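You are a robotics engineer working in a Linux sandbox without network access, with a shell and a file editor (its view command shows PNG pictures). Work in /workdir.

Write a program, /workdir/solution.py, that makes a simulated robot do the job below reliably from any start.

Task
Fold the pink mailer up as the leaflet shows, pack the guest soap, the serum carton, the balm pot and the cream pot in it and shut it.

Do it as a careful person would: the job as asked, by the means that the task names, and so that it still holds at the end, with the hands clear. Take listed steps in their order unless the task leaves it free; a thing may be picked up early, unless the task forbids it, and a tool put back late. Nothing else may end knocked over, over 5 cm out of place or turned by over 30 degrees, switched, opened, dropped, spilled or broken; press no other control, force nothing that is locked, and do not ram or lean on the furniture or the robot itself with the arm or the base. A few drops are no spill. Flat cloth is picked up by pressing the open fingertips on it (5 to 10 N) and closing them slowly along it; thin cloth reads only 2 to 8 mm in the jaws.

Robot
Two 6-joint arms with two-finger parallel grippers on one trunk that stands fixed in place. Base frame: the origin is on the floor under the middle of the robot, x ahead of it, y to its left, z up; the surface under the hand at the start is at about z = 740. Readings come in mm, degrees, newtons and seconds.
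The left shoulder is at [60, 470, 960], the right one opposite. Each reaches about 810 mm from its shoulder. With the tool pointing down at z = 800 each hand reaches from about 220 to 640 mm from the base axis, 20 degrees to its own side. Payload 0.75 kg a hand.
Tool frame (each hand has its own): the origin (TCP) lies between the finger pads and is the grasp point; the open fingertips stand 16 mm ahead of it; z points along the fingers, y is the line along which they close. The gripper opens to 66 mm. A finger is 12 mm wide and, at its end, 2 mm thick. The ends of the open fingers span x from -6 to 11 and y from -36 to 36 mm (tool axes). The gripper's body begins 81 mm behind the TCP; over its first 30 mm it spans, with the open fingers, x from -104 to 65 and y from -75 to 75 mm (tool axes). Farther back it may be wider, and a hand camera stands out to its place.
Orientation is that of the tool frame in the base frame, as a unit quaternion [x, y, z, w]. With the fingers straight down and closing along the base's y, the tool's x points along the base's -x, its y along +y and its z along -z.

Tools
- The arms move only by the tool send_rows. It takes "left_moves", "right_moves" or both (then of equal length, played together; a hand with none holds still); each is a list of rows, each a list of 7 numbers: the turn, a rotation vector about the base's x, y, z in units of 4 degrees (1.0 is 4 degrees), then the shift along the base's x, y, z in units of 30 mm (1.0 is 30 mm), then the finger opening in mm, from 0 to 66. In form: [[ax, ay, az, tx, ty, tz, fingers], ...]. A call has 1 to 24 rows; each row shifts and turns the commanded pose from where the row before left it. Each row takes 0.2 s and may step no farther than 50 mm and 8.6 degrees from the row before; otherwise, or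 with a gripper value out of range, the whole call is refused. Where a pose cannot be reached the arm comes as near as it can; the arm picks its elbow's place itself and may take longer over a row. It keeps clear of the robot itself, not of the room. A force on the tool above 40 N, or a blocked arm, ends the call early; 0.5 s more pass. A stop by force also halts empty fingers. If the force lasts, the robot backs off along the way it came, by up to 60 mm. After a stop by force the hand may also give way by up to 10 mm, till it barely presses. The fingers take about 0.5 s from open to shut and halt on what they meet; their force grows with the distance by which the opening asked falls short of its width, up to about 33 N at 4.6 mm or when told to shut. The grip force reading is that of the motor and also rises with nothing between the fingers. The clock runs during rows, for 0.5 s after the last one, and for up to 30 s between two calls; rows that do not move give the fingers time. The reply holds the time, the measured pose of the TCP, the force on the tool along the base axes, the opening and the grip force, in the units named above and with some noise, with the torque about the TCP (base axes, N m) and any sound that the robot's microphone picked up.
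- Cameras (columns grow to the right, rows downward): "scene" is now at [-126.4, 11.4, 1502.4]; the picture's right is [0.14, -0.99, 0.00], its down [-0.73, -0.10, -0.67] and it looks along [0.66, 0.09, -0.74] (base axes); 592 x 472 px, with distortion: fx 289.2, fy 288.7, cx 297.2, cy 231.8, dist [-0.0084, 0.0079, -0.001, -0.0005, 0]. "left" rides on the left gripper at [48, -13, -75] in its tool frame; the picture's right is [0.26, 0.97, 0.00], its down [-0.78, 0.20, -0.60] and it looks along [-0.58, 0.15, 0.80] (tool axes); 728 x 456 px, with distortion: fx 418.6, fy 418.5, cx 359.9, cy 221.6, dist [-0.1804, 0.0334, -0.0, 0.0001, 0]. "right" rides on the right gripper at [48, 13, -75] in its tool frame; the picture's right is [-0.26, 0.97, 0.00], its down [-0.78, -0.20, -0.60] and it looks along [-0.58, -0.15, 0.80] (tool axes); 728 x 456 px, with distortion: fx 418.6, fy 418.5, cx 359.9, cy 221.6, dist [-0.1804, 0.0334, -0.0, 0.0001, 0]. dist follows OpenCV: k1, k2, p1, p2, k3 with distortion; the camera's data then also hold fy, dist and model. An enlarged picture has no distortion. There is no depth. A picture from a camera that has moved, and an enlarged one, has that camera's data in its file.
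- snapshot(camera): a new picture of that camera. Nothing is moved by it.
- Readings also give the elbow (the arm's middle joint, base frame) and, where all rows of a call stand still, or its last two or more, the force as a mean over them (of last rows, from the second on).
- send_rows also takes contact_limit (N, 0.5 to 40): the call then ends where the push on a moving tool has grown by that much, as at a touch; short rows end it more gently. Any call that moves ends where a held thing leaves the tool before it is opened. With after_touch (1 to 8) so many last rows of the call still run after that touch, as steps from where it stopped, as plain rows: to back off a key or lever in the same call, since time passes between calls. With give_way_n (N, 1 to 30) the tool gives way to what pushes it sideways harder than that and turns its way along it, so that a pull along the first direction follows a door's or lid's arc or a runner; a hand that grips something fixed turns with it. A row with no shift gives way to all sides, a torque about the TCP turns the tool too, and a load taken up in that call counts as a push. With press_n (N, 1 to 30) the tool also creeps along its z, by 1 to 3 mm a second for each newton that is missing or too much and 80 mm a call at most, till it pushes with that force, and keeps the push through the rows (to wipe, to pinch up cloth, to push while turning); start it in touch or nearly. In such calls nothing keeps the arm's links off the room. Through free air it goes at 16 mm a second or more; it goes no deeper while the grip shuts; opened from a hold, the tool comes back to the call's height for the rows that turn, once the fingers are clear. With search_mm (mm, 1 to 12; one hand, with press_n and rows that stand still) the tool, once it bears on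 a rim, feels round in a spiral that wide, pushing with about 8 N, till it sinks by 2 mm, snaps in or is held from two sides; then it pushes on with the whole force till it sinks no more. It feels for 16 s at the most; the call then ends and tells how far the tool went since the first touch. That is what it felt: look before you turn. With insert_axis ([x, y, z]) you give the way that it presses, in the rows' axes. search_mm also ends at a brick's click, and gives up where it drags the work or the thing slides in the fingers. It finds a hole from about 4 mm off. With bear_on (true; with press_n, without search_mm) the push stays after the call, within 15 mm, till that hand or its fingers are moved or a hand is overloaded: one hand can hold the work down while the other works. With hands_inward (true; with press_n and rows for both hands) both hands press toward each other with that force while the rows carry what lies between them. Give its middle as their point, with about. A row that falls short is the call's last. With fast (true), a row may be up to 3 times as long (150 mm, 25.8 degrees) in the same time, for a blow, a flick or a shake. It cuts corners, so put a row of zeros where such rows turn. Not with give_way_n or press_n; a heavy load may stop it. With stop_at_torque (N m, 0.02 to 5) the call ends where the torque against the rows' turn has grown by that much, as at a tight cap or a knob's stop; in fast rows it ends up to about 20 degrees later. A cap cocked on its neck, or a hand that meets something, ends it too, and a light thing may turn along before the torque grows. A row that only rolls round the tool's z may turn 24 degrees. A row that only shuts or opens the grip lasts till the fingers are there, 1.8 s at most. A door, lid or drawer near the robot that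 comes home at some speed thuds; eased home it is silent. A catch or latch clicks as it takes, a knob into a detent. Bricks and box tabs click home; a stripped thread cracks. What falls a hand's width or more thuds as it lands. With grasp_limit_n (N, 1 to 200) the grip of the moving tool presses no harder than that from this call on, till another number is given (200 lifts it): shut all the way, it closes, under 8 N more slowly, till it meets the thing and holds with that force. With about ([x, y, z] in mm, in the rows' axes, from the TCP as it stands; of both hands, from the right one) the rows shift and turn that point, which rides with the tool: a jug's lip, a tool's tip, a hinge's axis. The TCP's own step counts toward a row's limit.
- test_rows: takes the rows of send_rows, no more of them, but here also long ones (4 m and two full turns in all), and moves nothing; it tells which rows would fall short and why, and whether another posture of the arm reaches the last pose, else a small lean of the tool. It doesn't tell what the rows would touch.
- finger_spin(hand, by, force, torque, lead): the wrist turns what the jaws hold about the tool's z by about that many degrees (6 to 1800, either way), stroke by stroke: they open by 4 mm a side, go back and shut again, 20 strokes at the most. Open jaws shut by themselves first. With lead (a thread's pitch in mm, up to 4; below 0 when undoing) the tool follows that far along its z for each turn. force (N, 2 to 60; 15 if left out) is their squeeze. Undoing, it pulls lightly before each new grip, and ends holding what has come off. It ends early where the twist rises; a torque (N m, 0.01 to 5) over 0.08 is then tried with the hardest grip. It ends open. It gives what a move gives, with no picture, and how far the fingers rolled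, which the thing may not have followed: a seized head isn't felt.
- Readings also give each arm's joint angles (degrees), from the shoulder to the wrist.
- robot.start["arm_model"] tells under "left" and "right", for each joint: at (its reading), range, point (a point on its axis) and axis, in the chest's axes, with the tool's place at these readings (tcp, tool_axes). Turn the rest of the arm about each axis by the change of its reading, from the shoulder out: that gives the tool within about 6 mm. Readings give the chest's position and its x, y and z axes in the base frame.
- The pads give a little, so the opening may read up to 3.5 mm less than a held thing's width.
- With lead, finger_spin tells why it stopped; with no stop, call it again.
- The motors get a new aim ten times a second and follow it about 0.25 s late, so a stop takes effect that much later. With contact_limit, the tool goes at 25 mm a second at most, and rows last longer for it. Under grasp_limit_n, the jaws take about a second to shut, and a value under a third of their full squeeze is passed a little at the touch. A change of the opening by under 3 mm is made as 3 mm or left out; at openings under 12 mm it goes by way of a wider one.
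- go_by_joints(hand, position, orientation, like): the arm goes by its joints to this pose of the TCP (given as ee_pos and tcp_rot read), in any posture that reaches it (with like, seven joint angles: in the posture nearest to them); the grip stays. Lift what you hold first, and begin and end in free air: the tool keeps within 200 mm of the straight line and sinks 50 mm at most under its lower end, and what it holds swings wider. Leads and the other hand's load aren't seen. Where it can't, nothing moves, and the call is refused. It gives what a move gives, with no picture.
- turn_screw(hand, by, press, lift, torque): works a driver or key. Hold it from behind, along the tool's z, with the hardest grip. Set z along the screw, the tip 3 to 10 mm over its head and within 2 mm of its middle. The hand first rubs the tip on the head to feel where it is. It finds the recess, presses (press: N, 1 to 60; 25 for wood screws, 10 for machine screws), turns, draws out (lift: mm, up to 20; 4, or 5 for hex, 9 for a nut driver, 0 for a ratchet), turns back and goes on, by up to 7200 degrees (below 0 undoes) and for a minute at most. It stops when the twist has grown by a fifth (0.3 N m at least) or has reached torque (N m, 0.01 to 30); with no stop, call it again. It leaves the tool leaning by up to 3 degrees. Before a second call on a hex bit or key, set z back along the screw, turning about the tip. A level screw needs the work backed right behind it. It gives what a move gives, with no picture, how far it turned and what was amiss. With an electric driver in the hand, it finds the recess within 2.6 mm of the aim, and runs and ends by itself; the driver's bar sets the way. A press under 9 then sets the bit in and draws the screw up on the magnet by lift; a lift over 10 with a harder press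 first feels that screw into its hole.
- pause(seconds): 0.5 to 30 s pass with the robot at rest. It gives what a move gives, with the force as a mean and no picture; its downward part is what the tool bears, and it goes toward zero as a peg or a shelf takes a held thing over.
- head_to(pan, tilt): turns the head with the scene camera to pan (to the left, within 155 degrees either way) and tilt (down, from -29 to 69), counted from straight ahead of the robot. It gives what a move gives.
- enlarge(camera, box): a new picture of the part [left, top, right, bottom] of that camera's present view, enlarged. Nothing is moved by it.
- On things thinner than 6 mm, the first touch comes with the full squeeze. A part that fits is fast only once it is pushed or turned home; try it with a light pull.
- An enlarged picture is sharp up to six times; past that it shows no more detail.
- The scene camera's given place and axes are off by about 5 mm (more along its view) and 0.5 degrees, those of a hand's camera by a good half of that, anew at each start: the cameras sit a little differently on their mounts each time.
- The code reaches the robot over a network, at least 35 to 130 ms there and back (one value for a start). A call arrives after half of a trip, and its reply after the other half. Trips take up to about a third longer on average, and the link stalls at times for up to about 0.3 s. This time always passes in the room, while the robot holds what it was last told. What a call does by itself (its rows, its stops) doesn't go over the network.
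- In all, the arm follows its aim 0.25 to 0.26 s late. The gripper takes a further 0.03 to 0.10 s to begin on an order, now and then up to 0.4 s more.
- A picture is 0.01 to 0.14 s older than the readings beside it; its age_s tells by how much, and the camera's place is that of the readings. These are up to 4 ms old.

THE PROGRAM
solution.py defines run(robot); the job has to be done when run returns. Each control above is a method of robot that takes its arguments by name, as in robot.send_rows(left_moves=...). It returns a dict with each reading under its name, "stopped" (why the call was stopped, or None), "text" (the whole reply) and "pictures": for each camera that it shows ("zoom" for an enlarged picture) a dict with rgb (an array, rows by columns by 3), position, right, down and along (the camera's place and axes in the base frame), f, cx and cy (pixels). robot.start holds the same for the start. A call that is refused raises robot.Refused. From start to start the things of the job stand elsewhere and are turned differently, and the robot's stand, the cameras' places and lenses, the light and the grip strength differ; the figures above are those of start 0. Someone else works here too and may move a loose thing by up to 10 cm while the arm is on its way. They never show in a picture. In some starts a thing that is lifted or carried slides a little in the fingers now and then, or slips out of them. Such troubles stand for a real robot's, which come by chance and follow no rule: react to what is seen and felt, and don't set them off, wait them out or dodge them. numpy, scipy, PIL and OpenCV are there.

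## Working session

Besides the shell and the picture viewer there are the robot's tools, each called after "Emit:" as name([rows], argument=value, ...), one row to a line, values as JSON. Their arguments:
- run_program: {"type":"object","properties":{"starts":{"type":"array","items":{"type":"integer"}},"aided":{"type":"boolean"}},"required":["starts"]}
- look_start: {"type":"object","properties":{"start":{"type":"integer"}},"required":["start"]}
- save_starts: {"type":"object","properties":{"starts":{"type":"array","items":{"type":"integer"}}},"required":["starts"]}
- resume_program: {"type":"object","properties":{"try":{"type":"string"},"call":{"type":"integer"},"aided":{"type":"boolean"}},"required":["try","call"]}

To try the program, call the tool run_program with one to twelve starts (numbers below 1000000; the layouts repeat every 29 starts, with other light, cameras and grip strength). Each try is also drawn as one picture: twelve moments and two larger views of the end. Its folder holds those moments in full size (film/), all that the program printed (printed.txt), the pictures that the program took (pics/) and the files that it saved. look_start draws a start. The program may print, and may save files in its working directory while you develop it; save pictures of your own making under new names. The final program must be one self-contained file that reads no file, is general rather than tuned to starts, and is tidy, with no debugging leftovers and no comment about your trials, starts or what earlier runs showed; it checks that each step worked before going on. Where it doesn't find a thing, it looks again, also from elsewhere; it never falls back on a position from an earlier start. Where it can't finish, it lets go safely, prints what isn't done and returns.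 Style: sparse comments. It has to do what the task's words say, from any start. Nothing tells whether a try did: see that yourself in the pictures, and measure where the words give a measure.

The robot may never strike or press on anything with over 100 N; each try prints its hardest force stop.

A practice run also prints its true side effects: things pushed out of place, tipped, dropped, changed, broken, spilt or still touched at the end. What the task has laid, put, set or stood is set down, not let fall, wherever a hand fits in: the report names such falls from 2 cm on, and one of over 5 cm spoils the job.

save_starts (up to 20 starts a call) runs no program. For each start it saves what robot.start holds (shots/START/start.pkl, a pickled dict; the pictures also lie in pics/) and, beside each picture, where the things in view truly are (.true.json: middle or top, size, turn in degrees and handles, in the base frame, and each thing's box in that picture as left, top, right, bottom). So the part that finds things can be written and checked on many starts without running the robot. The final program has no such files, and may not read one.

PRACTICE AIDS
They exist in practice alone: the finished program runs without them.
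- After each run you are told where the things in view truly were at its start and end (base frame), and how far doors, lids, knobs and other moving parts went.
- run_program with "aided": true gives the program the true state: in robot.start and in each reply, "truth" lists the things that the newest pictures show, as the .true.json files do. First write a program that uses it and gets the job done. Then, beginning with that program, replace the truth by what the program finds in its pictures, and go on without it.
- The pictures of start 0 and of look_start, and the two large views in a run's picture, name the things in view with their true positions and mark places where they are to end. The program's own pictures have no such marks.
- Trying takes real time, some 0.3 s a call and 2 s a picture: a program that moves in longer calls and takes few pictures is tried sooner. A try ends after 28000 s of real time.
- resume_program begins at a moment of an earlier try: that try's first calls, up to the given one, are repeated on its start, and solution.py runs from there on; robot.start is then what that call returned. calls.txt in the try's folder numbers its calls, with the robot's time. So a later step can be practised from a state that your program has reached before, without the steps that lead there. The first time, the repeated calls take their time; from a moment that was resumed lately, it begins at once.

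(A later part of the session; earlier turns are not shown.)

```bash
cd /workdir/dev; cat c_model.py d_vis.py; cat z_dev.py
```

```text
# ---------------------------------------------------------------- the mailer
# Its frame: origin under the middle of the base, x along it to the right, y to the back.

CARD = 2.8


def mirrored(half):
    return half + [(-x, y) for x, y in half[::-1]]


def panels():
    """name: (parent, a point of the crease, the way out from it, outline), all in the flat blank."""
    ear = [(90, 60.1), (138.8, 60.1), (142.5, 63.8), (142.5, 96.6), (117.7, 110.5), (90, 112.2)]
    found = {
        'base': (None, (0, 0), (0, 1), mirrored([(93.3, -56.5), (93.3, 56.5)])),
        'front': ('base', (0, -56.5), (0, -1),
                  mirrored([(90, -56.5), (90, -114.3), (11, -114.3), (9.5, -108.8), (5.5, -104.8), (.1, -103.3)])),
        'back': ('base', (0, 56.5), (0, 1), mirrored([(90, 56.5), (90, 114.7)])),
        'lid': ('back', (0, 114.7), (0, 1), mirrored([(82.3, 114.7), (82.3, 223.9)])),
        'tuck': ('lid', (0, 223.9), (0, 1),
                 mirrored([(77.4, 223.9), (77.4, 254), (75.7, 262.3), (70.6, 269.7), (64, 274), (55.5, 275.8)]))}
    for side, k in SIDE.items():
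        for name, parent, crease, outline in (
                ('front ear', 'front', 90, [(x, -y) for x, y in ear]),
                ('back ear', 'back', 90, ear),
                ('outer', 'base', 93.3, [(93.3, -57.8), (151.4, -57.8), (151.4, 57.8), (93.3, 57.8)]),
                ('top', side + ' outer', 151.4, [(151.4, -53.9), (158.2, -53.6), (158.2, 53.6), (151.4, 53.9)]),
                ('inner', side + ' top', 158.2, [(158.2, -53.6), (214.4, -50.6), (214.4, 50.6), (158.2, 53.6)]),
                ('wing', 'lid', 82.3, [(82.3, 117.8), (90.2, 119), (98.5, 122.9), (107, 129.5), (115, 138.4),
                                       (123, 149.7), (131, 163.5), (131, 200.1), (82.3, 217.2)])):
            found[side + ' ' + name] = (parent, (-k * crease, 0), (-k, 0), [(-k * x, y) for x, y in outline])
    return found


PANELS = panels()


def fold(angles):
    """For each panel, the turn and shift that take it from the flat blank to its place."""
    frames = {}
    for name, (parent, crease, out, _) in PANELS.items():
        if parent is None:
            frames[name] = (np.eye(3), np.zeros(3))
            continue
        R0, t0 = frames[parent]
        R, c = rv(angles.get(name, 0) * vec(out[1], -out[0], 0)), vec(*crease, CARD / 2)
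        frames[name] = (R0 @ R, t0 + R0 @ (c - R @ c))
    return frames


def frame(place):
    return rz(place[2]), vec(place[0], place[1], TABLE)


def tool(lean, camera):
    """Tool axes. lean: degrees by which the hand leans toward x and y; camera: bearing of the camera's side."""
    z = -rv(vec(-lean[1], lean[0], 0)) @ UP
    return aim(z, np.cross(z, vec(cosd(camera), sind(camera), 0)))


def tip_pose(place, p, R, gap=0.0, finger=0, force=(0, 0, 0)):
    """The pose that puts a fingertip (-1, 1: by the tool's y; 0: between them) at p of the mailer's frame."""
    M, origin = frame(place)
    return Pose(origin + M @ (vec(*p) - R @ vec(0, finger * (gap / 2 + .5), 16.5)), M @ R, gap, M @ vec(*force))


# ---------------------------------------------------------------- seeing

NAMES = list(PANELS)
FLAPS = NAMES[1:]
ZONES = [np.array([(x, y, TABLE) for x in (200, 610) for y in ys]) for ys in ((80, 520), (-250, 200))]


def panel_edges():
    """Points along the panels' edges in the flat blank, their outward normals, their panels and which are creases."""
    found = []
    for i, (name, (parent, crease, out, outline)) in enumerate(PANELS.items()):
        outline = np.array(outline, float)
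        hinges = [(c, o) for other, (p, c, o, _) in PANELS.items() if p and name in (p, other)]
        for a, b in zip(outline, np.roll(outline, -1, 0)):
            bent = any(abs((a - c) @ o) + abs((b - c) @ o) < .5 for c, o in hinges)
            n = unit(b - a)[::-1] * (1, -1)
            n *= np.sign(n @ (a + b - 2 * outline.mean(0)))
            count = int(np.linalg.norm(b - a) // (8 if bent else 4.5))
            found += [(*(a + (b - a) * (k + .5) / count), CARD / 2, *n, 0, i, bent) for k in range(count)]
    found = np.array(found)
    return found[:, :3], found[:, 3:6], found[:, 6].astype(int), found[:, 7] > 0


def panel_masks():
    masks = np.zeros((len(NAMES), 512, 512), np.uint8)
    for mask, (_, _, _, outline) in zip(masks, PANELS.values()):
        cv2.fillPoly(mask, [np.round((np.array(outline) + 224) * 8).astype(np.int32)], 1, shift=3)
    return masks > 0


EDGE, NORMAL, OWNER, BENT = panel_edges()
MASKS = panel_masks()


def sample(image, uv):
    u = uv.reshape(len(uv), -1, 2).astype(np.float32)
    got = cv2.remap(image, u[..., 0], u[..., 1], cv2.INTER_LINEAR, borderMode=cv2.BORDER_CONSTANT)
    return got.reshape(uv.shape[:-1] + image.shape[2:])


def tone(rgb):
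    """About 1 on the pink card, -1 on the blue mat and 0 on cut edges and on grey, dark, green or yellow things."""
    r, g, b = np.moveaxis(cv2.GaussianBlur(rgb.astype(np.float32), (0, 0), .7), 2, 0)
    p, yellow = (r - g) / (r + g + b + 30), (g - b) / (r + g + b + 30)
    blue = b[(b > 1.1 * r) & (g > 1.06 * r) & (b > g - 3) & (b > 100)]
    if len(blue) and np.percentile(blue, 60) > 240:  # overexposed: only red still tells card from mat
        p += np.clip((g - 215) / 35, 0, 1) * np.interp(r, (235, 250), (-.04, .05))
    card, mat = p[(p > .02) & (b > g - 3) & (r > .85 * b) & (r > 120)], p[(b - r > .25 * b) & (g > r) & (b > g) & (b > 100)]
    high = np.percentile(card, 35) if len(card) > 200 else .06
    low = np.percentile(mat, 60) if len(mat) > 200 else -.07
    lit = np.clip((r / np.percentile(r, 92) - .36) / .14, 0, 1)
    return (np.clip((2 * p - high - low) / (high - low), -1, 1.3 * lit) * np.clip(2 - yellow / .02, 0, 1)).astype(np.float32)


def colour_cast(rgb):
    rgb = cv2.GaussianBlur(rgb.astype(np.float32), (0, 0), .8)[::2, ::2] / 255
    high, low = rgb.max(2), rgb.min(2)
    grey = rgb[(high - low < .28 * high) & (high > .15) & (high < .6)]
    return np.median(grey / grey.mean(1)[:, None], 0) if len(grey) > 200 else np.ones(3)


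class View:
    """A picture with its lens and the pose of its camera."""

    def __init__(self, picture):
        self.rgb = np.asarray(picture['rgb'])
        self.tone, self.cast = tone(self.rgb), colour_cast(self.rgb)
        self.size = vec(*self.rgb.shape[1::-1])
        self.focal = vec(picture['f'], picture.get('fy', picture['f']))
        self.centre = vec(picture['cx'], picture['cy'])
        self.dist = None if picture.get('dist') is None else np.array(picture['dist'], float)
        self.t = vec(*picture['position'])
        self.R = Rotation.from_matrix(np.stack([picture[k] for k in ('right', 'down', 'along')], 1)).as_matrix()

    def project(self, P, moved=np.zeros(6)):
        """moved: a further turn of the camera about its own axes, and a shift."""
        V = (P - self.t - moved[3:]) @ self.R @ rv(moved[:3])
        xy = V[..., :2] / np.maximum(V[..., 2:], 5)
        if self.dist is not None:
            k1, k2, p1, p2, k3 = self.dist
            x, y = xy[..., 0], xy[..., 1]
            r = np.minimum(x * x + y * y, 2.5)
            s = 1 + r * (k1 + r * (k2 + r * k3))
            xy = np.stack([x * s + 2 * p1 * x * y + p2 * (r + 2 * x * x),
                           y * s + p1 * (r + 2 * y * y) + 2 * p2 * x * y], -1)
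        return self.centre + self.focal * xy

    def ground(self, uv, z):
        """The point at this height that a pixel shows."""
        K = vec((self.focal[0], 0, self.centre[0]), (0, self.focal[1], self.centre[1]), (0, 0, 1))
        ray = self.R @ np.r_[cv2.undistortPoints(vec([uv]), K, self.dist)[0, 0], 1]
        return self.t + ray * (z - self.t[2]) / ray[2]

    def scale(self, P):
        """Pixels to a millimetre at P."""
        return self.focal[0] / ((P - self.t) @ self.R[:, 2])

    def box(self, points, margin):
        """The part of the picture that shows the points and so many millimetres round them."""
        uv = self.project(points)
        low, high = uv.min(0), uv.max(0)
        half = np.clip(((high - low + 2 * margin * self.scale(points.mean(0))) / self.size).max(), 1 / 6, 1) * self.size / 2
        low = np.clip((low + high) / 2 - half, 0, self.size - 2 * half)
        return [*low, *(low + 2 * half)]


class Fit:
    """Matches the mailer's cut edges to a picture.

    Its state: a correction of the camera (6), the mailer's place (3), its backward tilt and the flaps' angles."""

    def __init__(self, view, place, angles):
        self.view = view
        self.guess = np.r_[np.zeros(6), place, 0, [angles[name] for name in FLAPS]]
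        self.x = self.guess.copy()
        self.scale = view.scale(frame(place)[1])
        self.width = max(2.5, 3.2 * self.scale)

    def frames(self, x):
        M, origin = frame(x[6:9])
        origin, M = origin + M @ (np.eye(3) - rx(-x[9])) @ vec(0, 56.5 * np.sign(x[9]), 0), M @ rx(-x[9])
        R, t = map(np.array, zip(*fold(dict(zip(FLAPS, x[10:]))).values()))
        return M @ R, origin + t @ M.T

    def edges(self, x):
        """The edge points that should show: their flat places, panels, pixels, normals and which lie before card."""
        R, t = self.frames(x)
        eye = self.view.t + x[3:6]
        P, N = np.einsum('nij,nj->ni', R[OWNER], EDGE) + t[OWNER], np.einsum('nij,nj->ni', R[OWNER], NORMAL)
        ray = (eye - P) / np.linalg.norm(eye - P, axis=1)[:, None]
        cut, face = (ray * N).sum(1), (ray * R[OWNER, :, 2]).sum(1)
        start, way = (P + 3.5 * N - t[:, None]) @ R, ray @ R
        far = (CARD / 2 - start[..., 2]) / np.where(np.abs(way[..., 2]) < 1e-3, 1e-3, way[..., 2])
        cell = np.clip(start[..., :2] + far[..., None] * way[..., :2] + 224.5, 0, 511).astype(int)
        hit = MASKS[np.arange(len(NAMES))[:, None], cell[..., 1], cell[..., 0]] & (np.arange(len(NAMES))[:, None] != OWNER)
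        backed = hit.any(0)
        flat = EDGE + np.outer(np.sign(face) * (cut < 0), CARD / 2 * UP) + .4 * NORMAL
        cut = (cut > .4) & ~BENT
        P = np.einsum('nij,nj->ni', R[OWNER], flat) + t[OWNER]
        uv = self.view.project(P, x[:6])
        along = self.view.project(P + np.cross(R[OWNER, :, 2], N), x[:6]) - uv
        n = along[:, ::-1] * (1, -1) / (np.linalg.norm(along, axis=1)[:, None] + 1e-9)
        n *= np.sign(((self.view.project(P + N, x[:6]) - uv) * n).sum(1))[:, None]
        keep = ~(hit & (far > -4)).any(0) & (~backed | cut) & np.all((uv > 3) & (uv < self.view.size - 4), 1)
        return flat[keep], OWNER[keep], uv[keep], n[keep], backed[keep], cut[keep]

    def probe(self, x, reach):
        """For each edge point: how far off along its normal the picture has the edge, and whether it shows or lacks it."""
        flat, owner, uv, n, backed, cut = self.edges(x)
        if not len(uv):
            return flat, owner, uv, n, np.zeros(0), np.zeros(0, bool), np.zeros(0, bool)
        w, half = int(round(2 * self.width)), int(np.ceil(2 * reach * self.scale))
        s = np.arange(-half - 2 * w, half + 2 * w + 1) / 2
        v = sample(self.view.tone, uv[:, None] + s[:, None] * n[:, None])
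        inner, middle, outer = v[:, :-2 * w], v[:, w:-w], v[:, 2 * w:]
        soft = cv2.blur(v, (w + 1 | 1, 1))
        step = (soft[:, w // 2:-2 * w + w // 2] - soft[:, w + w // 2:-w + w // 2]) * (outer < -.55) * ((inner > .3) | cut[:, None] & (inner > -.3))
        valley = 2.5 * (np.minimum(inner, outer) - middle) * (np.minimum(inner, outer) > .5) * cut[:, None]
        response, s = np.maximum(step, valley), s[w:-w]
        best = (response * (np.abs(s) <= half / 2) * (1 - .3 * np.abs(s) / half)).argmax(1)
        peak = response[np.arange(len(uv)), best]
        weight = np.maximum(response - .6 * peak[:, None], 0) * (np.abs(s - s[best, None]) <= w / 2)
        shown = peak > .6
        near = v[:, half + w:half + 3 * w + 1]
        lacking = ~shown & ((near.min(1) > .5) | (near.max(1) < -.55))
        return flat, owner, uv, n, (weight * s).sum(1) / (weight.sum(1) + 1e-9), shown, lacking

    def tally(self, x, reach=2):
        """How many edge points of each panel the picture shows, and how many it lacks."""
        _, owner, _, _, _, shown, lacking = self.probe(x, reach)
        return np.bincount(owner[shown], minlength=len(NAMES)), np.bincount(owner[lacking], minlength=len(NAMES))

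    def score(self, x, reach=2):
        shown, lacking = self.tally(x, reach)
        return shown.sum() - lacking.sum()

    def refine(self, spread, reaches):
        """Least squares, from coarse to fine; spread is how far each part of the state may be off the guess."""
        free = np.flatnonzero(spread)
        self.info = np.diag(1 / spread[free] ** 2)
        for reach in reaches:
            flat, owner, uv, n, off, shown, _ = self.probe(self.x, reach)
            if shown.sum() < 12:
                break
            flat, owner, uv, n, off = flat[shown], owner[shown], uv[shown], n[shown], off[shown] / self.scale

            def moved(x):
                R, t = self.frames(x)
                P = np.einsum('nij,nj->ni', R[owner], flat) + t[owner]
                return ((self.view.project(P, x[:6]) - uv) * n).sum(1) / self.scale

            J = np.stack([moved(self.x + .1 * np.eye(len(self.x))[i]) / .1 for i in free], 1)
            noise, change = max(1, reach / 3), np.zeros(len(free))
            for tolerance in (reach, reach / 2, reach / 4, reach / 4):
                weight = 1 / (1 + ((off - J @ change) / max(tolerance, .6)) ** 2) ** 2 / noise ** 2
                self.info = J.T @ (weight[:, None] * J) + np.diag(1 / spread[free] ** 2)
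                change = np.linalg.solve(self.info, J.T @ (weight * off) + (self.guess - self.x)[free] / spread[free] ** 2)
            self.x[free] += change
        self.spread = np.zeros(len(self.x))
        self.spread[free] = np.sqrt(np.diag(np.linalg.inv(self.info)))

    def scan(self, name):
        """Tries a flap at all angles; tells whether another one suits the picture clearly better."""
        i = 10 + FLAPS.index(name)
        trials = np.tile(self.x, (100, 1))
        trials[:, i] = np.linspace(-50, 150, 100) if name not in ('back', 'lid') else self.x[i] + np.linspace(-60, 60, 100)
        scores = np.array([self.score(x, 3) for x in trials]) - np.abs(trials[:, i] - self.x[i]) / 12
        if scores.max() < self.score(self.x, 3) + 4:
            return False
        self.x[i] = self.guess[i] = trials[scores.argmax(), i]
        return True

    def search(self, turn, span):
        """Looks for the silhouette within span millimetres and turn degrees of the guess."""
        cell, half = 4, int(span + 380) // 4
        grid = cell * np.stack(np.meshgrid(*[np.arange(-half, half + 1.)] * 2), -1) + self.x[6:8]
        ground = sample(self.view.tone, self.view.project(np.dstack([grid, np.full(grid.shape[:2], TABLE)])))
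        ground = np.sign(ground) * np.clip(2 * np.abs(ground) - .7, 0, 1)
        found = []
        for yaw in self.x[8] + np.arange(-turn, turn + 1, 3):
            shape = np.zeros((191, 191), np.float32)
            for R, t, name in zip(*self.frames(np.r_[self.x[:8], yaw, self.x[9:]]), NAMES):
                ray = np.c_[PANELS[name][3], np.full(len(PANELS[name][3]), CARD)] @ R.T + t - self.view.t
                shadow = self.view.t[:2] + ray[:, :2] * (TABLE - self.view.t[2]) / ray[:, 2:]
                cv2.fillPoly(shape, [np.round(((shadow - self.x[6:8]) / cell + 95) * 8).astype(np.int32)], 1, shift=3)
            ring = cv2.dilate(shape, np.ones((9, 9), np.uint8)) - shape
            _, best, _, at = cv2.minMaxLoc(cv2.matchTemplate(ground, shape - ring, cv2.TM_CCORR))
            found.append((best, *(self.x[6:8] + cell * (vec(*at) + 95 - half)), yaw))
        self.x[6:9] = self.guess[6:9] = max(found)[1:]

    def follow(self, doubt, tilt):
        """Fits place and angles, starting from what was expected; tells whether the mailer is there."""
        spread = np.r_[np.zeros(6), 15, 15, 6, tilt, [doubt[name] for name in FLAPS]]
        self.refine(spread, (12, 8, 5, 3, 2))
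        untried = {name for name in FLAPS if doubt[name]}
        for _ in range(4):
            shown, lacking = self.tally(self.x)
            wrong = [name for name, s, l in zip(NAMES, shown, lacking) if l >= 4 and l > .5 * s]
            wrong += [PANELS[name][0] for name in wrong]
            if shown.sum() < lacking.sum():
                break
            for name in [name for name in FLAPS if name in wrong and name in untried]:
                untried.remove(name)
                if self.scan(name):
                    break
            else:
                break
            self.refine(spread, (5, 3, 2))
        shown, lacking = self.tally(self.x)
        return shown.sum() >= 25 and shown.sum() > 3 * lacking.sum()


def corners(place, angles):
    M, origin = frame(place)
    return origin + np.vstack([np.c_[PANELS[name][3], np.zeros(len(PANELS[name][3]))] @ R.T + t
                               for name, (R, t) in fold(angles).items()]) @ M.T


class Eye:
    """The scene camera. The head stays where it is put, so that one correction of its pose serves throughout."""

    def __init__(self, body):
        self.body = body
        body.call('head_to', pan=0, tilt=52)
        self.whole = View(body.look('scene'))
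        self.whole.cast = View(body.look('scene', self.whole.box(ZONES[0], 0))).cast

    def view(self, points, margin):
        view = View(self.body.look('scene', self.whole.box(points, margin)))
        view.R, view.t, view.cast = self.whole.R, self.whole.t, self.whole.cast
        return view

    def align(self, place):
        """Corrects the pose by the flat blank, whose place is known; tells whether it was seen there."""
        fit = Fit(self.view(corners(place, {}), 45), place, dict.fromkeys(FLAPS, 0))
        fit.search(3, 32)
        fit.x[3:5] = place[:2] - fit.x[6:8]
        fit.x[6:9] = fit.guess[6:9] = place
        fit.refine(np.r_[.6, .6, .6, 7, 7, 7, np.zeros(20)], (14, 10, 6, 4, 2, 2))
        shown, lacking = fit.tally(fit.x)
        if shown.sum() < 100 or lacking.sum() > .15 * shown.sum():
            return False
        self.whole.R, self.whole.t = self.whole.R @ rv(fit.x[:3]), self.whole.t + fit.x[3:6]
        return True


def camera_over_blank(view, place):
    """The camera's pose in the frame of the flat blank and the weight of that finding; None if it isn't seen."""
    fit = Fit(view, place, dict.fromkeys(FLAPS, 0))
    fit.search(12, 90)
    fit.refine(np.r_[5, 5, 5, 30, 30, 30, np.zeros(20)], (16, 12, 8, 5, 3, 2, 2))
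    shown, lacking = fit.tally(fit.x)
    if shown.sum() < 80 or lacking.sum() > .3 * shown.sum():
        return None
    M, origin = frame(fit.x[6:9])
    axes = np.eye(6)
    axes[3:, 3:] = M
    return (view.t + fit.x[3:6] - origin) @ M, M.T @ view.R @ rv(fit.x[:3]), axes.T @ fit.info @ axes


import pickle, os, glob
np.set_printoptions(precision=1, suppress=True, linewidth=200)
_out=open('out.txt','a')
def note(*a): print(*a,file=_out,flush=True)
_call=Body.call; CALLS=[0]; LAST={}; WATCH=[]
def _logged(self,name,**k):
    r=_call(self,name,**k); CALLS[0]+=1; LAST['r']=r; LAST['t']=r.get('time',LAST.get('t'))
    for l in r.get('text','').split('\n'):
        if 'heard' in l or 'stopped' in l: note(CALLS[0],'>>',l[:170])
    return r
Body.call=_logged
def thing(r,name):
    for t in r.get('truth') or []:
        if t['name']==name: return t
def short(n): return n[12:].replace('wall top','top').replace(' wall','').replace('lid wing','wing').replace(' flap','')
def tiny(n): return n.replace('left ','L').replace('right ','R').replace(' ear','E').replace('front','fr').replace('back','bk')
def true_angles(r): return {short(t['name']):t['now'] for t in r.get('truth') or [] if 'now' in t}
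def true_place(r,angles=None):
    m=thing(r,'pink mailer')
    if not m: return None
    A=dict(angles or {}); T={short(t['name']):t for t in r['truth'] if 'now' in t}; A.update({n:t['now'] for n,t in T.items()})
    F=fold(A); P=[(0,0)]; Q=[m['centre'][:2]]
    for n,t in T.items():
        o=np.array(PANELS[n][3]); c=vec(*(o.min(0)+o.max(0))/2,1.4); P.append((F[n][0]@c+F[n][1])[:2]); Q.append(t['centre'][:2])
    P,Q=np.array(P),np.array(Q)
    if len(P)<4: return vec(*m['centre'][:2],m['yaw'])
    return least_squares(lambda x:(x[:2]+P@rz(x[2])[:2,:2].T-Q).ravel(),vec(*m['centre'][:2],m['yaw']),loss='cauchy',f_scale=.6).x
def hands(job):
    M=rz(job.place[2])
    return ' '.join(f"{s[0]}:m{(a.miss()@M).round().astype(int)}F{(a.felt@M).round().astype(int)}g{a.gap:.0f}" for s,a in job.body.arms.items() if a.pose()[0][2]<TABLE+75 or np.abs(a.goal.force).max()>0)
def keep(im,tag): os.makedirs('v',exist_ok=True); cv2.imwrite(f'v/{CALLS[0]:03d}_{tag.replace(" ","_")}.png',im)
def overlay(F):
    im=F.view.rgb[:,:,::-1].copy(); _,_,uv,n,off,sh,la=F.probe(F.x,2)
    for p,s,l in zip(uv,sh,la): cv2.circle(im,tuple(int(v) for v in p*8),7,(0,200,0) if s else (0,0,255) if l else (0,255,255),-1,cv2.LINE_AA,3)
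    return im
_locate=Job.locate
def _loc(self,*loose,**k):
    import sys,time
    who=sys._getframe(1).f_code.co_name; before=dict(place=self.place.copy(),angles=dict(self.angles),fixed=set(self.fixed),loose=loose,R=self.eye.whole.R,t=self.eye.whole.t); t0=time.process_time()
    try: _locate(self,*loose,**k)
    except Failed: note(CALLS[0],who,'LOST',true_angles(LAST['r']),true_place(LAST['r'])); raise
    if k.get('wide'): return
    r=LAST['r']; T=true_angles(r); p=true_place(r,self.angles); F=self.fit; sh,la=F.tally(F.x); sp=dict(zip(FLAPS,F.spread[10:]))
    txt=[f"{tiny(n)}={a:.0f}"+(f"/{T[n]:.0f}" if n in T else '')+(f"~{sp[n]:.0f}" if sp[n]>2.5 else '') for n,a in self.angles.items() if n in loose or (n in T and abs(T[n]-a)>4) or abs(a-before['angles'][n])>5]
    note(CALLS[0],who,self.place.round().astype(int),'' if p is None else f"e{(self.place-p).round(1)}",f"{sh.sum()}-{la.sum()}",*txt,hands(self))
    keep(overlay(F),who); pickle.dump({**before,'picture':{k:v for k,v in r['pictures']['zoom'].items() if k!='rgb'},'truth':T,'true_place':p,'found':(self.place,self.angles)},open(f'v/{CALLS[0]:03d}.pkl','wb'))
Job.locate=_loc
def _watch(self,tag):
    import sys
    who=sys._getframe(1).f_code.co_name
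    if who not in WATCH and 'all' not in WATCH: return note('  ',who,tag,hands(self))
    v=self.eye.view(corners(self.place,self.angles),20); T=true_angles(LAST['r'])
    note('  ',CALLS[0],who,tag,*[f"{tiny(n)}={a:.0f}" for n,a in T.items() if abs(a-self.angles[n])>3],hands(self)); keep(v.rgb[:,:,::-1],who+'_'+tag)
Job.watch=_watch
def ck(job,tag):
    d=dict(arms={s:{**a.__dict__,'goal':a.goal.__dict__,'trail':[]} for s,a in job.body.arms.items()},calls=CALLS[0],whole=job.eye.whole.__dict__,job={k:v for k,v in job.__dict__.items() if k not in('body','eye','fit','way_back')})
    pickle.dump(d,open(f'ck_{tag}.pkl','wb')); note('==',tag,'call',CALLS[0],'t',LAST.get('t'))
def rejob(robot,run,tag):
    d=pickle.load(open(glob.glob(f'/workdir/runs/{run}*/ck_{tag}.pkl')[0],'rb'))
    body=Body.__new__(Body); body.robot=robot; body.laden=False; body.clicks=0; body.arms={}
    for s,v in d['arms'].items():
        a=Arm.__new__(Arm); a.__dict__.update(v); a.goal=Pose(**v['goal']); body.arms[s]=a
    CALLS[0]=d['calls']; job=Job(body); job.__dict__.update(d['job']); job.eye=Eye.__new__(Eye); job.eye.body=body
    job.eye.whole=View.__new__(View); job.eye.whole.__dict__.update(d['whole']); return job
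def items(job,tag=None):
    r=LAST['r']; M,O=frame(true_place(r,job.angles) if thing(r,'pink mailer') else job.place)
    note('   ',*[f"{n[:5]}{((vec(*t['centre'])-O)@M).round().astype(int).tolist()}y{wrap(t['yaw']-job.place[2],180):.0f}t{t['tilt']}" for n in ITEMS for t in [thing(r,n)] if t],'|',*[t[:2].round() for t in (tag or {}).values() if t is not None])
SLIP={}
def slip(job,name):
    if name in SLIP:
        g=job.goal('left'); M,O=frame(job.place); p=Pose(O+M@vec(*SLIP.pop(name),97),g.R)
        job.body.go({'left':p}); job.body.laden=False; job.body.play({'left':[p.but(gap=job.body.arms['left'].gap+5)]*3}); job.body.play({'left':[p]*4}); raise Stopped('test slip')
def _err(name,p):
    t=thing(LAST['r'],name)
    return '' if not t or p is None else 'e%s'%vec(p[0]-t['centre'][0],p[1]-t['centre'][1],wrap(p[2]-t['yaw'],180)*(ITEMS[name][0]>ITEMS[name][1])).round(1)
def _noted(self,view,name,place,seen):
    keep(view.rgb[:,:,::-1],'hover_'+name); note(CALLS[0],'hover',name,None if seen is None else (seen-place)[:3],_err(name,seen))
def _surveyed(self,places): note(CALLS[0],'survey',*[f"{n[:5]}{p.round().astype(int).tolist()}{_err(n,p)}r{self.grasp(n,places)[1]:.0f}" for n,p in places.items()])
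Job.noted,Job.surveyed=_noted,_surveyed
```

```bash
cd /workdir/dev; cat l.sh; ls /workdir/runs | tail -25; sed -n '/== ears/,$p' /workdir/runs/087_start1019/out.txt | cut -c1-220 | head -60
```

```text
#!/bin/bash
# l.sh RUN "starts" [from-pattern] [to-pattern]
for s in $2; do echo "-- $s"; sed -n "/${3:-.}/,/${4:-^zzz}/p" /workdir/runs/$1_start$s/out.txt | sed "s/  */ /g; s/\[ /[/g; s/\. / /g; s/ *\]/]/g; ${S:-}" | cut -c1-${W:-190}; done
078_start20
079_start20
080_start20
081_start11
081_start12
081_start13
081_start14
081_start15
081_start16
081_start17
081_start18
081_start5
081_start9
082_start13
087_start1002
087_start1009
087_start1014
087_start1019
087_start1023
087_start1034
087_start1036
087_start1039
087_start1040
087_start1066
087_start1071
== ears call 245 t 459.8
255 confirm [ 357 -136  -90] e[ 6.  -2.4 -0.5] 272-3 r:m[-1 -1  0]F[-3  6 18]g0
   flick hooked l:m[ 1 -4 -1]F[-13   0  -1]g64 r:m[ 0 -2  0]F[ 9  2 14]g0
264 expect [ 356 -139  -90] e[ 6.  -2.3 -0.6] 298-3 Louter=0 Linner=17/17 r:m[ 0 -3  0]F[-5  4 16]g0
   raise_side pass1 l:m[ 1 -5 -3]F[-6 -1  1]g50 r:m[ 0 -3  0]F[ 4 -3 18]g0
272 expect [ 356 -139  -90] e[ 6.2 -2.3 -0.5] 275-3 LfrE=91 LbkE=90 Louter=44 Linner=20/18 r:m[ 0 -3  0]F[ 0 -2 21]g0
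== left_raised call 272 t 502.6
282 confirm [ 358 -138  -90] e[ 5.8 -2.3 -0.6] 283-3 r:m[ 0  1 -1]F[-1  2  8]g2
284 shift [ 357 -103  -91] e[ 6.3 -2.1 -0.5] 249-2 r:m[ 2 -1 -1]F[ 1 -1 10]g2
   roll_side rolled l:m[ 0 -2  2]F[-4 -2  1]g28 r:m[ 0  0 -2]F[ 2 -1  8]g2
   lock_side shut l:m[-2 -2 -3]F[3 2 0]g8 r:m[ 0  0 -2]F[-1 -2 11]g2
   lock_side rocked l:m[2 1 1]F[-6 -2  6]g11 r:m[ 1  1 -1]F[ 4 -3 14]g2
   lock_side open l:m[ 7 -2  7]F[2 1 0]g34 r:m[ 1  0 -1]F[ 1  0 10]g2
   lock_side up r:m[ 1  0 -2]F[ 0  0 10]g2
   lock_side pressed l:m[-3  1 -1]F[ 0  3 22]g0 r:m[ 1  0 -2]F[-2  0  6]g2
300 expect [ 356 -102  -90] e[ 5.4 -2.4 -0.5] 267-20 fr=60/91 bk=86/86 LfrE=28 LbkE=-6 Louter=88 Ltop=142/31~6 Linner=92/78~7 r:m[ 1  0 -2]F[ 1 -1 10]g2
302 shift [ 358 -101  -90] e[ 5.4 -2.4 -0.4] 268-20 fr=60/91 Ltop=142/31 Linner=92/78 r:m[ 1 -1 -1]F[ 2 -1 11]g2
305 >> stopped in row 4 (left hand): the force on the tool passed its limit at 42 N (the readings are from after the stop); the commanded pose is now the measured one
STOPPED stopped in row 4 (left hand): the force on the tool passed its limit at 42 N (the readings are from after the stop); the commanded pose is now the measured one
319 carry_out [ 364 -107  -93] e[ 5.3 -2.6 -0.5] 326-27 fr=60 bk=86 lid=1 tuck=2/1 LfrE=23 LbkE=3 Louter=90 Ltop=146~6 Linner=96~7 Lwing=0 RfrE=89/82 RbkE=82/81 Router=2 Rtop=-2/0~6 Rinner=1/-0~6 Rwing=1/1 
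327 confirm [ 364 -105  -92] e[ 5.2 -2.6 -0.5] 259-12 fr=60/88 LfrE=23/91 RfrE=89/82 r:m[-1  0  1]F[-1  2 10]g2
329 shift [ 360 -104  -91] e[ 5.8 -2.4 -0.5] 274-14 fr=90/89 LfrE=22/91 RfrE=89/82 r:m[1 0 2]F[ 1 -1 10]g2
333 >> stopped in row 5 (left hand): the force on the tool passed its limit at 41 N (the readings are from after the stop); the commanded pose is now the measured one
STOPPED stopped in row 5 (left hand): the force on the tool passed its limit at 41 N (the readings are from after the stop); the commanded pose is now the measured one
347 carry_out [ 363 -108  -93] e[ 5.6 -2.5 -0.5] 346-16 fr=88 bk=88 lid=-0 tuck=2/1 LfrE=24 LbkE=1 Louter=89 Ltop=145~6 Linner=94~7 Lwing=0 RfrE=83/82 RbkE=82/81 Router=0 Rtop=0/0~6 Rinner=0/-0~6 Rwing=1/1 
357 confirm [ 364 -107  -92] e[ 6.  -2.5 -0.5] 267-17 LfrE=24/91 r:m[-1  0  0]F[-2  1  6]g2
359 shift [ 360 -104  -91] e[ 6.3 -2.5 -0.6] 268-17 LfrE=24/91 r:m[2 0 0]F[0 1 9]g2
363 >> stopped in row 6 (left hand): the force on the tool passed its limit at 41 N (the readings are from after the stop); the commanded pose is now the measured one
STOPPED stopped in row 6 (left hand): the force on the tool passed its limit at 41 N (the readings are from after the stop); the commanded pose is now the measured one
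377 carry_out [ 364 -109  -93] e[ 5.9 -2.4 -0.6] 347-19 fr=88 bk=88 lid=-0 tuck=2/1 LfrE=24 LbkE=2 Louter=88 Ltop=146~6 Linner=94~7 Lwing=0 RfrE=83/82 RbkE=81/81 Router=0 Rtop=1/0~6 Rinner=-1/-0~6 Rwing=1/1 
387 confirm [ 362 -108  -93] e[ 6.1 -2.6 -0.5] 267-17 LfrE=23/91 r:m[-1 -2  1]F[ 3  0 10]g2
389 shift [ 360 -102  -91] e[ 6.  -2.5 -0.5] 268-19 LfrE=23/91 r:m[ 0 -2  1]F[ 0  0 10]g2
393 >> stopped in row 4 (left hand): the force on the tool passed its limit at 42 N (the readings are from after the stop); the commanded pose is now the measured one
STOPPED stopped in row 4 (left hand): the force on the tool passed its limit at 42 N (the readings are from after the stop); the commanded pose is now the measured one
407 carry_out [ 363 -106  -92] e[ 5.8 -2.7 -0.5] 349-15 fr=88 bk=88 lid=-0 tuck=2/1 LfrE=23 LbkE=2 Louter=89 Ltop=147~6 Linner=94~8 Lwing=0 RfrE=83/82 RbkE=81/81 Router=-0 Rtop=2/0~6 Rinner=-2/-0~6 Rwing=1/1 
417 confirm [ 363 -105  -92] e[ 6.  -2.6 -0.4] 274-15 LfrE=23/91 r:m[ 2  0 -3]F[ 2 -1  9]g2
419 shift [ 360 -103  -91] e[ 6.3 -2.6 -0.5] 269-18 LfrE=23/91 r:m[ 4 -1 -3]F[ 1 -1  8]g2
423 >> stopped in row 5 (left hand): the force on the tool passed its limit at 45 N (the readings are from after the stop); the commanded pose is now the measured one
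STOPPED stopped in row 5 (left hand): the force on the tool passed its limit at 45 N (the readings are from after the stop); the commanded pose is now the measured one
FAILED stopped in row 5 (left hand): the force on the tool passed its limit at 45 N (the readings are from after the stop); the commanded pose is now the measured one
```

```bash
cd /workdir/dev; cat b_motion.py; cat vt.py; cat sub.py
```

```text
# ---------------------------------------------------------------- motion

STIFFNESS = vec(1.3, 4.6, 3.96, 1.2, 1.7, 1e3)
PLAY = vec(.29, 0, 0, .08, .09, .3)
PLAY_PER_LOAD = vec(.13, .105, .145, .35, .25, 0)
SAG = vec(0, -.18, -.18, -.7, -.45, 0)


class Pose:
    """A true pose of the TCP, the finger opening and the force that the tool is to exert."""

    def __init__(self, p, R, gap=0.0, force=(0, 0, 0)):
        self.p, self.R, self.gap, self.force = np.array(p, float), R, gap, np.array(force, float)

    def but(self, shift=(0, 0, 0), gap=None, force=None):
        return Pose(self.p + shift, self.R, self.gap if gap is None else gap,
                    self.force if force is None else force)

    def toward(self, other, t):
        return Pose(self.p + t * (other.p - self.p), rv(t * logr(other.R @ self.R.T)) @ self.R,
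                    self.gap + t * (other.gap - self.gap), self.force + t * (other.force - self.force))


class Arm:
    """Turns true poses into rows, allowing for the joints' offsets, sag, play and give."""

    def __init__(self, side, reply):
        self.side = side
        self.offset, self.base, self.mount = np.zeros(6), np.zeros(3), np.zeros(6)
        self.read(reply)
        self.resync()

    def read(self, reply):
        s = self.side
        self.read_pose = (vec(*reply[s + '_ee_pos']), Rotation.from_quat(reply[s + '_tcp_rot']).as_matrix())
        q = np.delete(reply[s + '_joint angles'], 2) * vec(-SIDE[s], 1, 1, -SIDE[s], 1, -SIDE[s])
        fine = ik(s, *self.read_pose, like=q)
        self.q = fine if fine is not None and np.abs(fine - q).max() < 1 else q
        self.gap = reply[s + '_finger_gap']
        self.felt = vec(*reply[s + '_ft_force'])

    def resync(self, command=None):
        self.command = command or self.read_pose
        self.goal = Pose(*self.pose(), gap=float(np.clip(self.gap, 0, 66)))
        self.want, self.target = self.q.copy(), self.q.copy()
        self.way, self.bias = np.zeros(6), np.zeros(6)

    def pose(self, q=None):
        p, R = fk(self.side, (self.q if q is None else q) + self.offset)
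        return p + self.base, R

    def joints(self, goal, like=None):
        """Readings for a pose; at the end of its reach the hand may be turned a little from it."""
        p, R, S = goal.p - self.base, goal.R, shoulder(self.side)
        over = np.linalg.norm(p - HAND * R[:, 2] - S) - 596
        q = ik(self.side, p, rv(np.clip(over / 3, 0, 10) * unit(np.cross(R[:, 2], p - S))) @ R, like)
        if q is None or slack((q - self.offset) * (1, 1, 1, 1, 1, .95)) < 0:
            raise Stopped('the %s arm cannot reach %s' % (self.side, goal.p.round()))
        return np.clip(q - self.offset, -173, 173)

    def miss(self):
        return self.pose()[0] - self.goal.p

    def row(self, goal):
        q = self.joints(goal, self.target + self.offset)
        p, _, P, A = chain(self.side, q + self.offset)
        moved, self.target = q - self.target, q
        weight, push = gravity(self.side, q + self.offset), np.cross(A, p - P) @ goal.force / 1000
        want = self.target + push / STIFFNESS
        strained = want - self.want - moved
        self.way = np.clip(self.way + np.where(np.abs(moved) > .05, moved, moved + strained) / .04, -1, 1)
        self.want = want
        play = PLAY + PLAY_PER_LOAD * np.abs(weight - push)
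        p, R = fk(self.side, want + self.bias + SAG * weight + play * self.way)
        shift, turn = p - self.command[0], logr(R @ self.command[1].T)
        part = min(1, 49 / (np.linalg.norm(shift) + 1e-9), 8.5 / (np.linalg.norm(turn) + 1e-9))
        self.command = (self.command[0] + part * shift, rv(part * turn) @ self.command[1])
        self.goal = goal
        return [*(part * turn / 4), *(part * shift / 30), float(np.clip(goal.gap, 0, 66))]

    def learn(self, gain=.3):
        """The robot's commanded pose drifts; a rest in free air shows where to."""
        (p, R), (p0, R0) = self.read_pose, fk(self.side, self.target + self.bias)
        self.command = (self.command[0] + gain * (p - p0), rv(gain * logr(R @ R0.T)) @ self.command[1])

    def trim(self):
        short = self.target - self.q
        self.bias += short * np.where(short * self.way > 0, .9, .4)
        self.want = self.want - short * (np.abs(short) > .06)


class Body:
    def __init__(self, robot):
        self.robot, self.laden, self.clicks = robot, False, 0
        self.arms = {s: Arm(s, robot.start) for s in SIDE}

    def call(self, name, **args):
        try:
            reply = getattr(self.robot, name)(**args)
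        except self.robot.Refused as refusal:
            raise Stopped(str(refusal))
        self.clicks += sum(line.count('click') for line in reply['text'].split('\n') if 'heard' in line)
        if 'left_ee_pos' in reply:
            for arm in self.arms.values():
                arm.read(reply)
        return reply

    def look(self, camera, box=None):
        if box is None:
            return self.call('snapshot', camera=camera)['pictures'][camera]
        return self.call('enlarge', camera=camera, box=[int(b) for b in box])['pictures']['zoom']

    def play(self, tracks, **options):
        """Sends dense poses, one to a row."""
        for s, track in tracks.items():
            q = self.arms[s].target
            for pose in track:
                q = self.arms[s].joints(pose, q + self.arms[s].offset)
        count = max(len(t) for t in tracks.values())
        for first in range(0, count, 24):
            rows, commands = {s: [] for s in tracks}, []
            for i in range(first, min(count, first + 24)):
                for s, t in tracks.items():
                    rows[s].append(self.arms[s].row(t[min(i, len(t) - 1)]))
                commands.append({s: arm.command for s, arm in self.arms.items()})
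            while commands:
                reply = self.call('send_rows', **{s + '_moves': r for s, r in rows.items()}, **options)
                trouble = reply['stopped'] or next((l for l in reply['text'].split('\n') if 'out of reach' in l), None)
                if not trouble:
                    break
                row = re.search(r'row (\d+)', trouble)
                done = min(int(row[1]), len(commands)) if row else len(commands)
                if 'held thing' not in trouble or self.laden:
                    self.laden &= 'held thing' not in trouble
                    for arm in self.arms.values():
                        arm.resync()
                    raise Stopped(trouble)
                for s, command in commands[done - 1].items():
                    self.command(s, *command)
                rows, commands = {s: r[done:] for s, r in rows.items()}, commands[done:]

    def command(self, side, p, R):
        self.call('go_by_joints', hand=side, position=p.tolist(), orientation=Rotation.from_matrix(R).as_quat().tolist())

    def go(self, paths, step=25, turn=6, rest=0, **options):
        """Straight lines through the poses; the hands keep time with each other."""
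        if not paths:
            return
        paths = {s: [self.arms[s].goal] + (p if isinstance(p, list) else [p]) for s, p in paths.items()}
        tracks = {s: [] for s in paths}
        for i in range(1, max(len(p) for p in paths.values())):
            legs = {s: (p[min(i - 1, len(p) - 1)], p[min(i, len(p) - 1)]) for s, p in paths.items()}
            n = max(max(1, np.linalg.norm(b.p - a.p) / step, np.linalg.norm(logr(b.R @ a.R.T)) / turn,
                        np.linalg.norm(b.force - a.force) / 5) for a, b in legs.values())
            n = int(np.ceil(n - 1e-6))
            for s, (a, b) in legs.items():
                tracks[s] += [a.toward(b, (k + 1) / n) for k in range(n)]
        self.play({s: t + t[-1:] * rest for s, t in tracks.items()}, **options)

    def swing(self, goals):
        """Joint by joint through free air."""
        ends = {s: (self.arms[s].target, self.arms[s].joints(g)) for s, g in goals.items()}
        n = 1
        while True:
            tracks = {s: [Pose(*self.arms[s].pose(a + (b - a) * k / n), goals[s].gap) for k in range(n + 1)]
                      for s, (a, b) in ends.items()}
            if all(np.linalg.norm(v.p - u.p) < 36 and np.linalg.norm(logr(v.R @ u.R.T)) < 7.5
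                   for t in tracks.values() for u, v in zip(t, t[1:])):
                break
            n += 1 + n // 8
        for s in goals:
            self.arms[s].bias[:] = 0
        self.play({s: t[1:] + t[-1:] for s, t in tracks.items()})
        for s in goals:
            self.arms[s].learn()

    def settle(self, *sides, within=1.1, tries=3):
        """Trims out what the hands still miss in free air."""
        for _ in range(tries):
            off = [self.arms[s] for s in sides if np.linalg.norm(self.arms[s].miss()) > within]
            if not off:
                break
            for arm in off:
                arm.trim()
            self.play({arm.side: [arm.goal] * 2 for arm in off})

    def home(self, side, pose):
        """Goes there by an absolute command, so that the commanded pose is known from now on."""
        self.command(side, pose.p, pose.R)
        self.arms[side].resync((pose.p, pose.R))
import glob,json,pickle,time,sys,os
G={}; exec(''.join(open(f'/workdir/dev/{f}').read() for f in('a_geo.py','b_motion.py','c_model.py','d_vis.py','e_cal.py','f_items.py','m_job.py')),G); globals().update(G)
np.set_printoptions(precision=1,suppress=True,linewidth=190)
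def load(f): return View({**json.load(open(f[:-4]+'.json')),'rgb':cv2.imread(f)[:,:,::-1]})
def draw(F,tag='',z=1):
    im=cv2.resize(F.view.rgb[:,:,::-1],None,fx=z,fy=z,interpolation=cv2.INTER_CUBIC).copy(); _,_,uv,n,off,sh,la=F.probe(F.x,2)
    for p,s,l in zip(uv,sh,la): cv2.circle(im,tuple(int(v) for v in (p+.5)*z*8-4),10,(0,255,0) if s else (0,0,255) if l else (0,255,255),-1,cv2.LINE_AA,3)
    cv2.putText(im,tag,(3,16),0,.6,(0,0,255),2); return im
def sheet(ims,cols=3,f=1):
    h,w=ims[0].shape[:2]; ims=[cv2.resize(i,(int(w*f),int(h*f)),interpolation=cv2.INTER_AREA) for i in ims]
    while len(ims)%cols: ims.append(ims[0]*0)
    cv2.imwrite('/workdir/tmp/m.png',np.vstack([np.hstack(ims[i:i+cols]) for i in range(0,len(ims),cols)]))
FLAT={n:0. for n in PANELS}
def sub(f,*pairs):
    s=open('/workdir/dev/'+f).read()
    for a,b in zip(pairs[::2],pairs[1::2]):
        assert s.count(a)>=1,(f,a)
        s=s.replace(a,b)
    open('/workdir/dev/'+f,'w').write(s)
def between(f,a,b,new):
    s=open('/workdir/dev/'+f).read(); i=s.index(a); j=s.index(b,i) if b else len(s)
    open('/workdir/dev/'+f,'w').write(s[:i]+new+s[j:])
```

```bash
cd /workdir/dev; ls /workdir/runs/087_start1019/v | head -80 | tr '\n' ' '; python3 - <<'E'
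import cv2,numpy as np
d='/workdir/runs/087_start1019/v/'
ims=[cv2.imread(d+f) for f in ('272_expect.png','284_shift.png','300_expect.png','319_carry_out.png')]
cv2.imwrite('/workdir/tmp/m.png',np.vstack([np.hstack(ims[:2]),np.hstack(ims[2:])]))
E
cat v21.py | head -40
```

```text
007.pkl 007_locate.png 016.pkl 016_slide.png 019.pkl 019_prepare.png 053.pkl 053_prepare.png 064.pkl 064_slide.png 070.pkl 070_confirm.png 080.pkl 080_expect.png 090.pkl 090_expect.png 101.pkl 101_confirm.png 112.pkl 112_expect.png 123.pkl 123_expect.png 138.pkl 138_expect.png 146.pkl 146_confirm.png 160.pkl 160_expect.png 176.pkl 176_slide.png 184.pkl 184_confirm.png 193.pkl 193_expect.png 202.pkl 202_expect.png 213.pkl 213_confirm.png 222.pkl 222_expect.png 231.pkl 231_expect.png 238.pkl 238_expect.png 245.pkl 245_expect.png 255.pkl 255_confirm.png 264.pkl 264_expect.png 272.pkl 272_expect.png 282.pkl 282_confirm.png 284.pkl 284_shift.png 300.pkl 300_expect.png 302.pkl 302_shift.png 319.pkl 319_carry_out.png 327.pkl 327_confirm.png 329.pkl 329_shift.png 347.pkl 347_carry_out.png 357.pkl 357_confirm.png 359.pkl 359_shift.png 377.pkl 377_carry_out.png 387.pkl 387_confirm.png 389.pkl 389_shift.png 407.pkl 407_carry_out.png from v16 import *
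for run in sorted(glob.glob('/workdir/runs/0[78]*')):
    if not os.path.exists(run+'/ck_cal.pkl'): continue
    w,fs=zone_pics(run)
    for f in fs[1:3]:
        v=load(f); v.R,v.t=w['R'],w['t']; v.cast=w.get('cast',v.cast)
        print(run[-11:],f[-12:-9],*[None if p is None else p[:3].round().astype(int).tolist() for n in ITEMS for p in [find_item(v,n,BOARD)]])
```

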